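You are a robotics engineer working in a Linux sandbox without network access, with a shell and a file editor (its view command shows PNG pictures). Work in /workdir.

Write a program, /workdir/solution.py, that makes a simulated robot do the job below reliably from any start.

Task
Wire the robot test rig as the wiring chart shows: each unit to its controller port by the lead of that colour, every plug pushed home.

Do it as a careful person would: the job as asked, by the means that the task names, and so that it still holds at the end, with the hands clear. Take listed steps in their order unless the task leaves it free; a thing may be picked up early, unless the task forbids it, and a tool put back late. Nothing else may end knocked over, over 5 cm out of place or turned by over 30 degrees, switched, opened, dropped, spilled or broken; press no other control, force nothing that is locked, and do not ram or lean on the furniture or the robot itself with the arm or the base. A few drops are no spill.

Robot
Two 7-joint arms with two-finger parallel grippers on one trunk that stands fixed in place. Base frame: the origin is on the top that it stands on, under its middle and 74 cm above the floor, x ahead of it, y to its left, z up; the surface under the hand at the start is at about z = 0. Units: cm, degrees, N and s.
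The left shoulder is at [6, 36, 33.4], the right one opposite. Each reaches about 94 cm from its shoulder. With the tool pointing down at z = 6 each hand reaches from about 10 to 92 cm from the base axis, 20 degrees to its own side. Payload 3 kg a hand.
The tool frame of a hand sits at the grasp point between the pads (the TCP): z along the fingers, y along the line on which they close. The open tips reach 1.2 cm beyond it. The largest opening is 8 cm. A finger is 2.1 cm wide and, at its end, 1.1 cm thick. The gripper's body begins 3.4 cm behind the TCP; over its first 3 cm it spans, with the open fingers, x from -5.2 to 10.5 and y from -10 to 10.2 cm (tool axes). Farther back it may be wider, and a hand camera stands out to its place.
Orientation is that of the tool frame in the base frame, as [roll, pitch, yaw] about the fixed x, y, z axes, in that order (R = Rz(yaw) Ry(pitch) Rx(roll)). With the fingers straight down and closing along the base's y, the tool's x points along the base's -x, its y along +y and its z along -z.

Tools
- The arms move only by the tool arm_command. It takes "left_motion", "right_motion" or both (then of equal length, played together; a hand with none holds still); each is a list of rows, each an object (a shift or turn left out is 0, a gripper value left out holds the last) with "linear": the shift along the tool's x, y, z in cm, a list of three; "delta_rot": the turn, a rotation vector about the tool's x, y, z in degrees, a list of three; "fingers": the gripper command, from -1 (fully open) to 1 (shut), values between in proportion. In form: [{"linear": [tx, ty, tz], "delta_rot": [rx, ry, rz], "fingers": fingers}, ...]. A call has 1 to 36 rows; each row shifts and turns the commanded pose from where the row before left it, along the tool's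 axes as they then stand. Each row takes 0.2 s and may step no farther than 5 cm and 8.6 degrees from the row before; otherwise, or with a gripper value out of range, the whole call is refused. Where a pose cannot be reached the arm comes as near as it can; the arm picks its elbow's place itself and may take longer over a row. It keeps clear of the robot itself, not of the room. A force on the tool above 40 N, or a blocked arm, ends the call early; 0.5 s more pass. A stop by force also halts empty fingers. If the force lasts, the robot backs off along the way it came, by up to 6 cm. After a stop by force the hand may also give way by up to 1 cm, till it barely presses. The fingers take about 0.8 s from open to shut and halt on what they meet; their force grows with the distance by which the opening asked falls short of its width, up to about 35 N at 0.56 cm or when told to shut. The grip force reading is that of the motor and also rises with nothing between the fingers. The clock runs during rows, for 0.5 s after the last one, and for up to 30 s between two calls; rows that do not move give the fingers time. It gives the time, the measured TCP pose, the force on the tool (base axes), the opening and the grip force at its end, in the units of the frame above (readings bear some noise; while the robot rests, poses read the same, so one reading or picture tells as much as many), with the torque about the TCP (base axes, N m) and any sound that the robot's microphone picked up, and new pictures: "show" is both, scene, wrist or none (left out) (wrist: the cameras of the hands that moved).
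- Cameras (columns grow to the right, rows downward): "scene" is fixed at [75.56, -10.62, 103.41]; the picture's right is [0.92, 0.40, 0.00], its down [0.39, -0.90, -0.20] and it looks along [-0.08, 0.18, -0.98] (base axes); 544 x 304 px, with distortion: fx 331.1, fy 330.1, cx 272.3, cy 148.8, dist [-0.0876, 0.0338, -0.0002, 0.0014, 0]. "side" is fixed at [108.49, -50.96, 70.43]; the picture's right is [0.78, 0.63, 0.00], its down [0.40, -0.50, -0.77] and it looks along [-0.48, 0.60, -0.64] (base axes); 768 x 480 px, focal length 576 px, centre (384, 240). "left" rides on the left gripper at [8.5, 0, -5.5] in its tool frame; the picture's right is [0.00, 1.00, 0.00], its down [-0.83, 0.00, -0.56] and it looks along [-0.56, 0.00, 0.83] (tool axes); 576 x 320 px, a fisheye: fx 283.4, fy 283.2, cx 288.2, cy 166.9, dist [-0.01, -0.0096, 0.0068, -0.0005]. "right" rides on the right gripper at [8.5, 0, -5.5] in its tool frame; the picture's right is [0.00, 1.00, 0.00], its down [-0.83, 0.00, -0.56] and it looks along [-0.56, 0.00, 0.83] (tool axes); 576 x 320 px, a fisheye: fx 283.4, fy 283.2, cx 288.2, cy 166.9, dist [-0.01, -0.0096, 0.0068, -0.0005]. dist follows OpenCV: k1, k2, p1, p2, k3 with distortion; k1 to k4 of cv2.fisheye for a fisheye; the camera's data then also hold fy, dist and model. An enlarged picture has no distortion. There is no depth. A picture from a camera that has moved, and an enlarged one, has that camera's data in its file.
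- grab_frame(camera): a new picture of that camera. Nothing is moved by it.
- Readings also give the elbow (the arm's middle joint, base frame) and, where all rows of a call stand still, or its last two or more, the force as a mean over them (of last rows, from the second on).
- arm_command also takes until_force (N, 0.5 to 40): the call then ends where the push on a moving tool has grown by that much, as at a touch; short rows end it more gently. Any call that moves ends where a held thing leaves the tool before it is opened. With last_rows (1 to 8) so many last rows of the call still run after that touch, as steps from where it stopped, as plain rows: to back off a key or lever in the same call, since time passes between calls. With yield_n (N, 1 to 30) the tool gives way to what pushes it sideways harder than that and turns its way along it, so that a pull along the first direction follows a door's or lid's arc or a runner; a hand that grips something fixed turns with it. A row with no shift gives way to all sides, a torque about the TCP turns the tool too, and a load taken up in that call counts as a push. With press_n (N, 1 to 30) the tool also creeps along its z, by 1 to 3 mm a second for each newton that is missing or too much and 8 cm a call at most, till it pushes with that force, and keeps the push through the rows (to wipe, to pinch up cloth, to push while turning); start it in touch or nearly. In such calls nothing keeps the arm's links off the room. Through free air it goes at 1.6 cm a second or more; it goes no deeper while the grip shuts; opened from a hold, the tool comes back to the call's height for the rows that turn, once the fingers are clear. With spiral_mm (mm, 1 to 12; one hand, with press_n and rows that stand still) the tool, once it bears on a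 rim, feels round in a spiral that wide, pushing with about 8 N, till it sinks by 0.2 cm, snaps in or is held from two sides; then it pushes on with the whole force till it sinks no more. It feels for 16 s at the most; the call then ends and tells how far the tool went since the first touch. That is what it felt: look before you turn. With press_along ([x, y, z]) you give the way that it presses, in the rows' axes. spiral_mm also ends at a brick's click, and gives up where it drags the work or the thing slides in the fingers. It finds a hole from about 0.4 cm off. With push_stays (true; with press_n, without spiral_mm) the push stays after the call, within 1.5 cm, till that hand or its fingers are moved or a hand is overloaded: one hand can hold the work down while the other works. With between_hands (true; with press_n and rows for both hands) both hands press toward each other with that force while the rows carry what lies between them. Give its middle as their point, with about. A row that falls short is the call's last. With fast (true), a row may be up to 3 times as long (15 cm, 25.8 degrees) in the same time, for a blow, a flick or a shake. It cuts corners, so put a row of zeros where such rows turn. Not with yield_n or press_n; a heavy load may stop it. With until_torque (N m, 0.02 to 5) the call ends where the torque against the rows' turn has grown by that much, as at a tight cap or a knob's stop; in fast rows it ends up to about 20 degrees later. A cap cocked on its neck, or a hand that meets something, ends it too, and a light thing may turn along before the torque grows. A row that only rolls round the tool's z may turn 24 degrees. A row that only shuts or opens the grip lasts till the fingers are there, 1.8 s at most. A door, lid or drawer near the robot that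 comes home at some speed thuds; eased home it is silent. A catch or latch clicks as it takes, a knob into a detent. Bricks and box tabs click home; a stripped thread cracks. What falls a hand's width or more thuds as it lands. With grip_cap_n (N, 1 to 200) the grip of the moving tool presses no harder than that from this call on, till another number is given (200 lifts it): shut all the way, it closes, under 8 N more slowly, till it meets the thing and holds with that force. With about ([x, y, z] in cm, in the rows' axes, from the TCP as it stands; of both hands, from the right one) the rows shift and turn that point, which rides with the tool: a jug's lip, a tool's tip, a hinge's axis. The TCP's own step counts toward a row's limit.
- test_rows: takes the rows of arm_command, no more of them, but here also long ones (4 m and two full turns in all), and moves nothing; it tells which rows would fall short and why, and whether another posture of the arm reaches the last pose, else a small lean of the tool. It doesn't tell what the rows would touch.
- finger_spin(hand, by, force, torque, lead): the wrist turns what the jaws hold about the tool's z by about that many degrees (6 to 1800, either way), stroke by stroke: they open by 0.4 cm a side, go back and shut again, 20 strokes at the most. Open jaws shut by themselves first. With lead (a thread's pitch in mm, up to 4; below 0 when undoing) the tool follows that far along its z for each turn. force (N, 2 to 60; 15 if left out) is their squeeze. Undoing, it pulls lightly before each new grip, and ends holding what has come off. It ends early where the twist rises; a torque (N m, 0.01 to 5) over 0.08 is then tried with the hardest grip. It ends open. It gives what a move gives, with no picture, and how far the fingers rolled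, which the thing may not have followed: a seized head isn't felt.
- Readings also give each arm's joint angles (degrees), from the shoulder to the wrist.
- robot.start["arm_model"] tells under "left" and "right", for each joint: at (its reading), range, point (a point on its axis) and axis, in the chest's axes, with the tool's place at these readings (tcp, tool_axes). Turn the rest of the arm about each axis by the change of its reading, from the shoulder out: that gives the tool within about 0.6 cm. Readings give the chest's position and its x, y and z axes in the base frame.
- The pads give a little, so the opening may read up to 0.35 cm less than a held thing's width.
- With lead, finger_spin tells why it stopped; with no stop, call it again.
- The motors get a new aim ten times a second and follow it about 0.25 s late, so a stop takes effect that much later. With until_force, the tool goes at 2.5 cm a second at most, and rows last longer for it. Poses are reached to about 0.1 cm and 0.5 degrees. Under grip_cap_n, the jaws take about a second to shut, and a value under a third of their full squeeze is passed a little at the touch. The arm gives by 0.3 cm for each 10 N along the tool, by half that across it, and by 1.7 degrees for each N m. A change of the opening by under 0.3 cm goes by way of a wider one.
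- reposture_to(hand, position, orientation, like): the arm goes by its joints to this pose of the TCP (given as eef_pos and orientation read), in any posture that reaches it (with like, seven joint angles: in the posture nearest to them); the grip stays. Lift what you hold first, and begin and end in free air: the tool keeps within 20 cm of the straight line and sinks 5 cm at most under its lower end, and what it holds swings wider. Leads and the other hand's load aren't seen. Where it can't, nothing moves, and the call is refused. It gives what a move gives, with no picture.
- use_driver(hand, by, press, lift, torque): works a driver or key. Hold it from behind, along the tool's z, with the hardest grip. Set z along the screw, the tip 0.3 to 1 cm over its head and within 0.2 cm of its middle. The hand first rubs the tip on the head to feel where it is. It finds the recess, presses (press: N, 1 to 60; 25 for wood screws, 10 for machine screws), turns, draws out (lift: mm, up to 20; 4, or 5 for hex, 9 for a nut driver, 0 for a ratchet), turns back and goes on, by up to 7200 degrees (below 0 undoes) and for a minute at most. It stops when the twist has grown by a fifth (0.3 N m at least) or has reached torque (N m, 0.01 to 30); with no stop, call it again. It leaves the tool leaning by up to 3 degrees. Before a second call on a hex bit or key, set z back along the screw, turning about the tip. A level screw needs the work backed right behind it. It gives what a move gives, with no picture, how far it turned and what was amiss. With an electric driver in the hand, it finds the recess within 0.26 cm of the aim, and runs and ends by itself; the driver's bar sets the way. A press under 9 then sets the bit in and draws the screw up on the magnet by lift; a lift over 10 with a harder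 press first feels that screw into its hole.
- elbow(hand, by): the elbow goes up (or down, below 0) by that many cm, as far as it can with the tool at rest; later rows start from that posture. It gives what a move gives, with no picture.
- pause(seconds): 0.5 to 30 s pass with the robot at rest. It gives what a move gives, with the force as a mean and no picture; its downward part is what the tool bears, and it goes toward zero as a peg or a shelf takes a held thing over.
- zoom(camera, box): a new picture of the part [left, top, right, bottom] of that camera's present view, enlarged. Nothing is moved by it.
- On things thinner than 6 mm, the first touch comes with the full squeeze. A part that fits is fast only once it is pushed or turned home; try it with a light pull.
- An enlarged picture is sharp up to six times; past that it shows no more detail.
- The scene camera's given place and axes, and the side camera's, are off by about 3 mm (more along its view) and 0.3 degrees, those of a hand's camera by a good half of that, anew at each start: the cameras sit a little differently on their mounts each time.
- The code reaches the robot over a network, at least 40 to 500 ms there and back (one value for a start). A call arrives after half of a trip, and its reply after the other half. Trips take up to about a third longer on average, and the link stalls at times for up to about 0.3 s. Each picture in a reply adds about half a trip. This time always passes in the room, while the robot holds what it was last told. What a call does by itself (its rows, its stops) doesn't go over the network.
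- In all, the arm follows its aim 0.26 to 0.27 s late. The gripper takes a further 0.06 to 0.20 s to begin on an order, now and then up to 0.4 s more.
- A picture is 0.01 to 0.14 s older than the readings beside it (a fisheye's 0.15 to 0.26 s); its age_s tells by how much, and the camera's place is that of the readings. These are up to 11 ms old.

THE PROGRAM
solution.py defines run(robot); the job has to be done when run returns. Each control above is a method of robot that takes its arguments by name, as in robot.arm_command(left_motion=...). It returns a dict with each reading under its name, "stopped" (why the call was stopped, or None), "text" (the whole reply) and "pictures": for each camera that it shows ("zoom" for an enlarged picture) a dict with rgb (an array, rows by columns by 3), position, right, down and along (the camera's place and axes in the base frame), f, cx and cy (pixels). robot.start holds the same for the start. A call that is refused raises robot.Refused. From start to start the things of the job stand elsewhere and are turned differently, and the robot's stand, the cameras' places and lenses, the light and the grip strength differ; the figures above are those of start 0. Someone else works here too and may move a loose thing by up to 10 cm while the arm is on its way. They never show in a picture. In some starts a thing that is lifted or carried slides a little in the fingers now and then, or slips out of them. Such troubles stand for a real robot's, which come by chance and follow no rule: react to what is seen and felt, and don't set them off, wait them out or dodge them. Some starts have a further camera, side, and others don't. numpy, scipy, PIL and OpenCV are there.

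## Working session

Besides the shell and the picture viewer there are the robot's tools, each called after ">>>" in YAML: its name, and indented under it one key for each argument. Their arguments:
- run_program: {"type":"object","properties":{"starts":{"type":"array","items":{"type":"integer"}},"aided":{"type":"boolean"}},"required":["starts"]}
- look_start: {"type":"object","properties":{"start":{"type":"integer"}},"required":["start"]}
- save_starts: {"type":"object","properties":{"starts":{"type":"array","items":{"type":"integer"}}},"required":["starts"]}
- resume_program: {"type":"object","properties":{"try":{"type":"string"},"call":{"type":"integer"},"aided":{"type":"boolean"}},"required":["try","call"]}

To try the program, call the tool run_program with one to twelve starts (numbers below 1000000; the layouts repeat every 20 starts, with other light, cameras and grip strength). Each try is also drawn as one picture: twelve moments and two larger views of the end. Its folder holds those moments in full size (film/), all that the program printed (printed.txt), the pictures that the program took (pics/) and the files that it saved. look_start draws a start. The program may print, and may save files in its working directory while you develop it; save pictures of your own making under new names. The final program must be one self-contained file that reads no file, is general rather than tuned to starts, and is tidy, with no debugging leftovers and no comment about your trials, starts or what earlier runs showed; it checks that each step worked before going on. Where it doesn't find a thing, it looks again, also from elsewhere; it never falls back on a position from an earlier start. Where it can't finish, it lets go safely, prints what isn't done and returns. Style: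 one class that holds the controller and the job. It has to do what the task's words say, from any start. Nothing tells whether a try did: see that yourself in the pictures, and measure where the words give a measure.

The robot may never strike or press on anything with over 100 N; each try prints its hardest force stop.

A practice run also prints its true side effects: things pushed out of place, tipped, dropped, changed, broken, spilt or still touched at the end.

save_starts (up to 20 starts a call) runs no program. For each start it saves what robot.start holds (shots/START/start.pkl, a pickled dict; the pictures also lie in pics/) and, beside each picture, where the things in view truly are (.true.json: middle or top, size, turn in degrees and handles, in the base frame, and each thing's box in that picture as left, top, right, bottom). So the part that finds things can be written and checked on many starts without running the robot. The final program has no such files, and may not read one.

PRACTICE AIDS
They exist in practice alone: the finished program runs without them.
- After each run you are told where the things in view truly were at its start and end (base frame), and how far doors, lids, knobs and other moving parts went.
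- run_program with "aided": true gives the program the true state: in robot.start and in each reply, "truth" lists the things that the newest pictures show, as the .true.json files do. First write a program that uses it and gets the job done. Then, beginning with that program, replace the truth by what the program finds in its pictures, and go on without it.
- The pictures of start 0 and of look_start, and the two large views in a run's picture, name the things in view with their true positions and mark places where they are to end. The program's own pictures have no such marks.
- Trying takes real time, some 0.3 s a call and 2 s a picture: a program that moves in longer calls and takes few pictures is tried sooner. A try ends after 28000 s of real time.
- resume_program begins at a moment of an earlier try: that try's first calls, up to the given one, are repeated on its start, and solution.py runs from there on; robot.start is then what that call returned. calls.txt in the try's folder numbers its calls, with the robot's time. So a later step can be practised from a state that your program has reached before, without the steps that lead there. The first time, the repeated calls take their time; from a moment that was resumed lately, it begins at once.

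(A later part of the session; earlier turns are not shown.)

View /workdir/tmp/m.jpg

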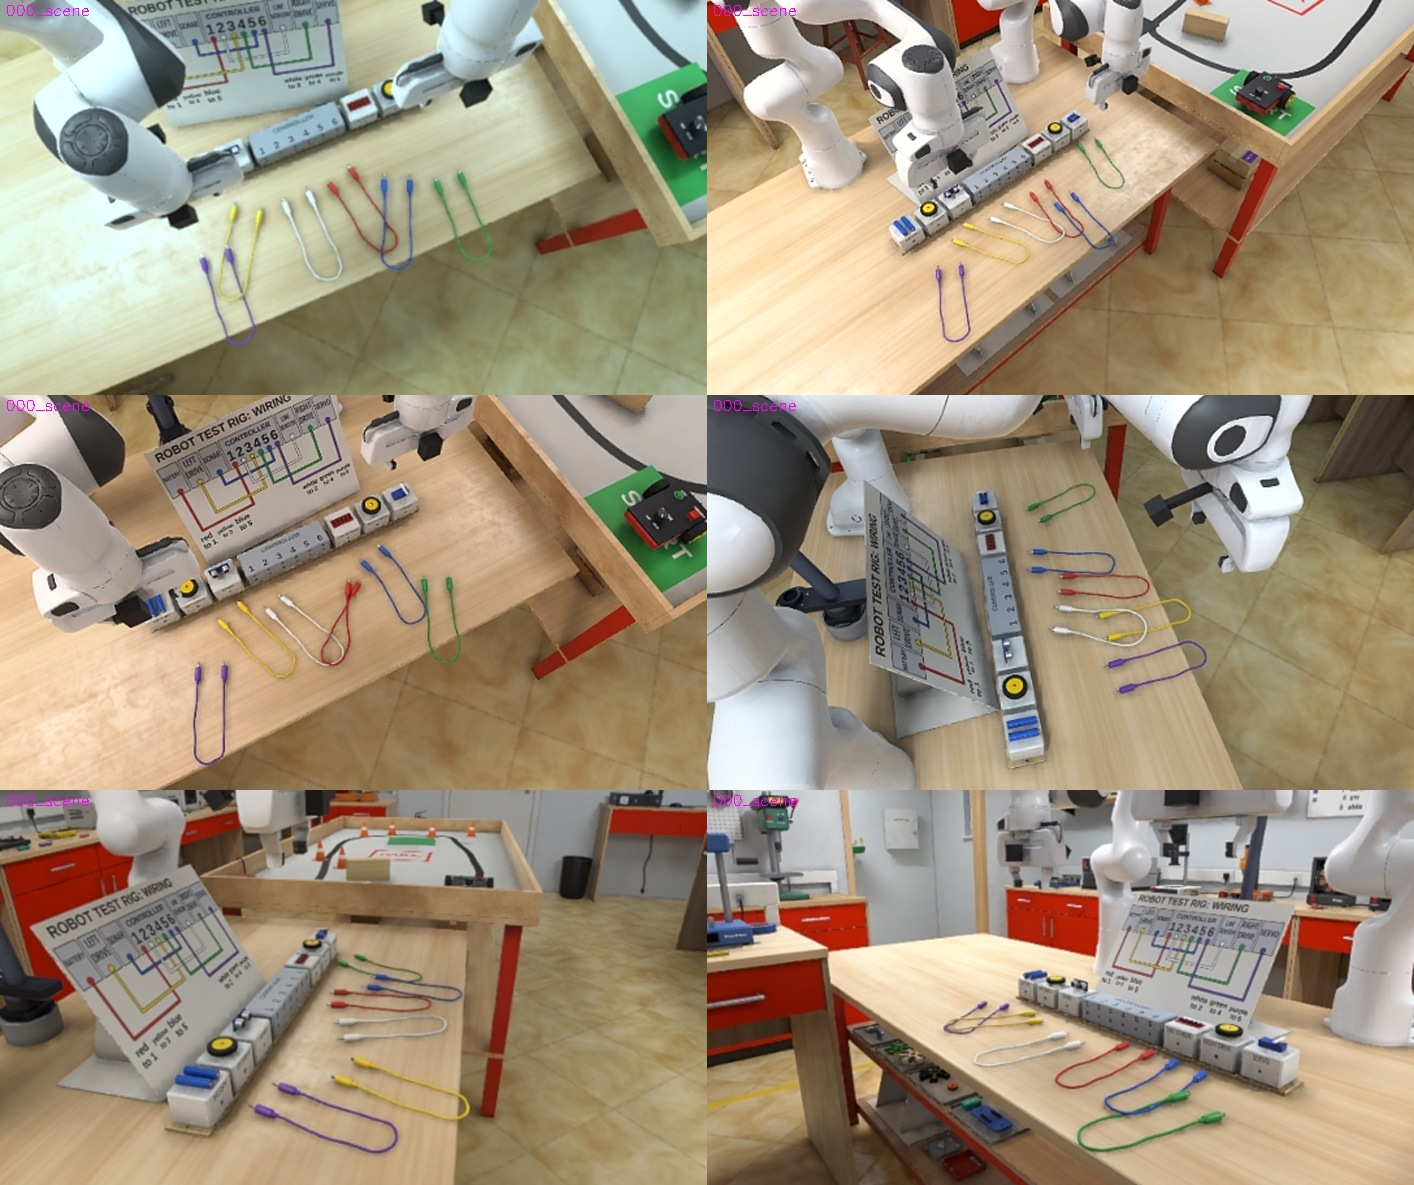

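```bash
cd /workdir && cp -r src src_v1 && grep -h "w0\.[0-9]* " runs/009_start*/log.txt | grep -o "w0\.[0-9]*" | sort | uniq -c | sort -rn | head -20; grep -n -B4 -A2 "passed its limit" runs/009_start6/log.txt | cut -c1-220 | head -30; grep -h -o "STOP.*" runs/009_*/log.txt | sed 's/row [0-9]*//' | cut -c1-140 | sort | uniq -c | sort -rn
```

```text
     32 w0.32
     30 w0.27
     24 w0.26
     21 w0.28
     16 w0.29
     13 w0.34
     13 w0.31
     12 w0.33
      9 w0.3
      8 w0.24
      6 w0.25
      6 w0.0
      5 w0.35
      5 w0.21
      4 w0.42
      3 w0.86
      2 w0.54
      2 w0.53
      2 w0.51
      2 w0.48
73-#64 t=134 l9 [18.98 17.46 19.89 21.59  0.  ] err[-0.2  -0.05 -0.11] F[0.0, -0.1, 0.0] w2.33 r9 [  5.99 -46.64  30.18   0.19  -9.9 ] err[-0.01 -0.1   0.18] F[0.0, -1.8, 0.1] w7.96  
74-#65 t=136 l5 [19.24 17.46  7.12 21.59  0.  ] err[ 0.06 -0.05 -0.05] F[-0.6, -0.2, -0.5] w1.63  
75-#66 t=137 l4 [19.2  17.48  3.04 21.69  0.  ] err[ 0.02 -0.03  0.07] F[0.1, -0.4, 0.2] w1.63  
76-#67 t=138 l5 [19.22 17.42  1.19 21.59  0.  ] err[ 0.04 -0.08  0.07] F[-0.2, 0.2, 2.4] w1.63 {'until_force': 6} 
77:#68 t=139 l2 [19.22 17.43  1.19 21.59  0.  ] err[ 0.03 -0.05  0.05] F[0.5, 0.2, 0.3] w0.26  STOP row 1 (left hand): the force on the tool passed its limit at 40 N (the readings are from after the stop)
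78:TROUBLE stopped in row 1 (left hand): the force on the tool passed its limit at 40 N (the readings are from after the stop); the commanded pose is now the measured one
79-#69 t=140 l2 [19.24 17.43  1.2  21.59  0.  ] err[0.02 0.   0.01] F[-0.3, 0.3, 0.5] w0.26 {'until_force': 8} 
80-#70 t=142 l2 [19.28 17.45  1.96 21.59  0.  ] err[ 0.05  0.02 -0.04] F[-0.1, 0.3, -1.1] w0.21 {'until_force': 5} 
--
469-#403 t=808 l2 [15.4  -0.81  4.57 59.99  0.1 ] err[-0.01 -0.02  0.04] F[-3.4, 0.8, 0.1] w0.27 {'until_force': 8} 
470-#404 t=809 l4 [15.45 -0.79  1.97 59.99  0.1 ] err[ 0.04  0.   -0.03] F[-5.5, 2.0, 0.3] w0.27 {'until_force': 5} 
471-#405 t=812 l2 [15.03 -0.83  1.89 59.99  0.1 ] err[-0.38 -0.04 -0.11] F[-6.4, 1.9, 1.7] w2.11  
472-#406 t=814 l6 [14.23 -0.9  12.97 59.59  0.8 ] err[-1.18 -0.1  -1.03] F[-27.1, 2.1, -17.5] w1.93  
473:#407 t=815 l11 [13.81  0.8  14.03 53.39  0.2 ] err[ -1.11 -22.2  -15.97] F[0.2, 0.4, -0.5] w2.04 r11 [  6.94 -44.35  29.78   0.29 -10.2 ] err[ -7.98 -21.38  -0.22] F[0.5, 1.8, 0.6] w2.33  STOP row 2 (left hand): the 
474:TROUBLE stopped in row 2 (left hand): the force on the tool passed its limit at 49 N (the readings are from after the stop); the commanded pose is now the measured one
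475-#408 t=818 l10 [ 20.88  16.94  29.97  -0.01 -12.1 ] err[-0.12 -0.06 -0.03] F[-0.2, 0.5, 0.0] w2.04 r10 [ 21.06 -17.39  29.98  -0.21 -11.9 ] err[ 0.06 -0.39 -0.02] F[0.5, -0.1, -0.2] w2.33  
476-#409 zoom {'camera': 'left', 'box': [125, 0, 451, 240]}
     43 STOP  (right hand): the force on the tool changed by as much as was asked
     42 STOP  (left hand): the force on the tool changed by as much as was asked
      5 STOP  (left hand): the force on the tool passed its limit at 40 N (the readings are from after the stop)
      3 STOP  (right hand): the force on the tool passed its limit at 40 N (the readings are from after the stop)
      2 STOP  (right hand): the held thing left the tool
      1 STOP  (right hand): the force on the tool changed by as much as was asked heard: pop
      1 STOP  (right hand): it sank and bears again, or is held from two sides the right tool went since the first touch: [-1.12, 0.0, 0.23] heard: 
      1 STOP  (right hand): it sank and bears again, or is held from two sides the right tool went since the first touch: [-1.1, 0.31, 0.07] heard: 
      1 STOP  (right hand): it sank and bears again, or is held from two sides the right tool went since the first touch: [-0.89, 0.27, 0.05] heard:
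      1 STOP  (right hand): it sank and bears again, or is held from two sides the right tool went since the first touch: [-0.89, 0.27, -0.02] heard
      1 STOP  (right hand): it sank and bears again, or is held from two sides the right tool went since the first touch: [-0.85, 0.04, -0.02] heard
      1 STOP  (right hand): it sank and bears again, or is held from two sides the right tool went since the first touch: [-0.81, 0.0, 0.05] heard: 
      1 STOP  (right hand): it sank and bears again, or is held from two sides the right tool went since the first touch: [-0.73, 0.0, 0.03] heard: 
      1 STOP  (right hand): it sank and bears again, or is held from two sides the right tool went since the first touch: [-0.72, -0.01, 0.03] heard
      1 STOP  (right hand): it sank and bears again, or is held from two sides the right tool went since the first touch: [-0.71, 0.01, 0.02] heard:
      1 STOP  (right hand): it sank and bears again, or is held from two sides the right tool went since the first touch: [-0.7, 0.01, 0.04] heard: 
      1 STOP  (right hand): it sank and bears again, or is held from two sides the right tool went since the first touch: [-0.7, -0.01, 0.03] heard:
      1 STOP  (right hand): it sank and bears again, or is held from two sides the right tool went since the first touch: [-0.69, 0.01, 0.06] heard:
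      1 STOP  (right hand): it sank and bears again, or is held from two sides the right tool went since the first touch: [-0.69, 0.01, 0.03] heard:
      1 STOP  (right hand): it sank and bears again, or is held from two sides the right tool went since the first touch: [-0.69, -0.02, 0.05] heard
      1 STOP  (right hand): it sank and bears again, or is held from two sides the right tool went since the first touch: [-0.69, -0.02, 0.04] heard
      1 STOP  (right hand): it sank and bears again, or is held from two sides the right tool went since the first touch: [-0.68, 0.01, 0.05] heard:
      1 STOP  (right hand): it sank and bears again, or is held from two sides the right tool went since the first touch: [-0.68, 0.01, 0.03] heard:
      1 STOP  (right hand): it sank and bears again, or is held from two sides the right tool went since the first touch: [-0.67, 0.02, 0.1] heard: 
      1 STOP  (right hand): it sank and bears again, or is held from two sides the right tool went since the first touch: [-0.67, -0.01, 0.03] heard
      1 STOP  (right hand): it sank and bears again, or is held from two sides the right tool went since the first touch: [-0.66, 0.02, -0.06] heard
      1 STOP  (right hand): it sank and bears again, or is held from two sides the right tool went since the first touch: [-0.66, -0.03, -0.01] hear
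      1 STOP  (right hand): it sank and bears again, or is held from two sides the right tool went since the first touch: [-0.65, -0.03, 0.06] heard
      1 STOP  (right hand): it sank and bears again, or is held from two sides the right tool went since the first touch: [-0.64, -0.02, 0.09] heard
      1 STOP  (right hand): it sank and bears again, or is held from two sides the right tool went since the first touch: [-0.63, 0.0, 0.04] heard: 
      1 STOP  (right hand): it sank and bears again, or is held from two sides the right tool went since the first touch: [-0.62, 0.01, 0.03] heard:
      1 STOP  (right hand): it sank and bears again, or is held from two sides the right tool went since the first touch: [-0.62, -0.02, 0.06] heard
      1 STOP  (right hand): it sank and bears again, or is held from two sides the right tool went since the first touch: [-0.61, 0.02, 0.07] heard:
      1 STOP  (right hand): it sank and bears again, or is held from two sides the right tool went since the first touch: [-0.61, 0.01, 0.02] heard:
      1 STOP  (right hand): it sank and bears again, or is held from two sides the right tool went since the first touch: [-0.61, 0.0, 0.04] heard: 
      1 STOP  (right hand): it sank and bears again, or is held from two sides the right tool went since the first touch: [-0.59, -0.01, 0.07] heard
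      1 STOP  (right hand): it sank and bears again, or is held from two sides the right tool went since the first touch: [-0.58, -0.02, 0.06] heard
      1 STOP  (right hand): it sank and bears again, or is held from two sides the right tool went since the first touch: [-0.58, -0.01, 0.06] heard
      1 STOP  (left hand): the held thing left the tool
      1 STOP  (left hand): the force on the tool passed its limit at 49 N (the readings are from after the stop)
      1 STOP  (left hand): it sank and bears again, or is held from two sides the left tool went since the first touch: [-1.44, -0.38, -0.03] heard:
      1 STOP  (left hand): it sank and bears again, or is held from two sides the left tool went since the first touch: [-1.43, -0.26, 0.08] heard: 
      1 STOP  (left hand): it sank and bears again, or is held from two sides the left tool went since the first touch: [-1.37, -0.29, -0.01] heard:
      1 STOP  (left hand): it sank and bears again, or is held from two sides the left tool went since the first touch: [-1.36, -0.3, 0.01] heard: s
      1 STOP  (left hand): it sank and bears again, or is held from two sides the left tool went since the first touch: [-1.32, -0.14, -0.01] heard:
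      1 STOP  (left hand): it sank and bears again, or is held from two sides the left tool went since the first touch: [-1.18, 0.01, 0.14] heard: s
      1 STOP  (left hand): it sank and bears again, or is held from two sides the left tool went since the first touch: [-1.01, -0.01, 0.01] heard: 
      1 STOP  (left hand): it sank and bears again, or is held from two sides the left tool went since the first touch: [-1.0, -0.01, -0.08] heard: 
      1 STOP  (left hand): it sank and bears again, or is held from two sides the left tool went since the first touch: [-0.86, 0.26, 0.03] heard: s
      1 STOP  (left hand): it sank and bears again, or is held from two sides the left tool went since the first touch: [-0.74, 0.01, 0.05] heard: s
      1 STOP  (left hand): it sank and bears again, or is held from two sides the left tool went since the first touch: [-0.72, 0.01, 0.05] heard: s
      1 STOP  (left hand): it sank and bears again, or is held from two sides the left tool went since the first touch: [-0.72, -0.01, 0.07] heard: 
      1 STOP  (left hand): it sank and bears again, or is held from two sides the left tool went since the first touch: [-0.7, 0.02, 0.06] heard: sn
      1 STOP  (left hand): it sank and bears again, or is held from two sides the left tool went since the first touch: [-0.69, 0.01, 0.09] heard: s
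      1 STOP  (left hand): it sank and bears again, or is held from two sides the left tool went since the first touch: [-0.69, 0.01, 0.04] heard: s
      1 STOP  (left hand): it sank and bears again, or is held from two sides the left tool went since the first touch: [-0.67, 0.0, 0.04] heard: sn
      1 STOP  (left hand): it sank and bears again, or is held from two sides the left tool went since the first touch: [-0.67, -0.01, 0.04] heard: 
      1 STOP  (left hand): it sank and bears again, or is held from two sides the left tool went since the first touch: [-0.66, 0.03, 0.03] heard: s
      1 STOP  (left hand): it sank and bears again, or is held from two sides the left tool went since the first touch: [-0.65, 0.02, 0.04] heard: s
      1 STOP  (left hand): it sank and bears again, or is held from two sides the left tool went since the first touch: [-0.64, 0.0, 0.06] heard: sn
      1 STOP  (left hand): it sank and bears again, or is held from two sides the left tool went since the first touch: [-0.64, 0.0, 0.05] heard: sn
      1 STOP  (left hand): it sank and bears again, or is held from two sides the left tool went since the first touch: [-0.64, 0.0, 0.04] heard: sn
      1 STOP  (left hand): it sank and bears again, or is held from two sides the left tool went since the first touch: [-0.63, -0.02, 0.06] heard: 
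      1 STOP  (left hand): it sank and bears again, or is held from two sides the left tool went since the first touch: [-0.63, -0.01, 0.04] heard: 
      1 STOP  (left hand): it sank and bears again, or is held from two sides the left tool went since the first touch: [-0.62, 0.01, 0.05] heard: s
      1 STOP  (left hand): it sank and bears again, or is held from two sides the left tool went since the first touch: [-0.6, 0.03, 0.05] heard: sn
      1 STOP  (left hand): it sank and bears again, or is held from two sides the left tool went since the first touch: [-0.6, 0.02, 0.05] heard: sn
      1 STOP  (left hand): it sank and bears again, or is held from two sides the left tool went since the first touch: [-0.6, 0.0, 0.06] heard: sna
      1 STOP  (left hand): it sank and bears again, or is held from two sides the left tool went since the first touch: [-0.5, 0.01, 0.06] heard: sn
```

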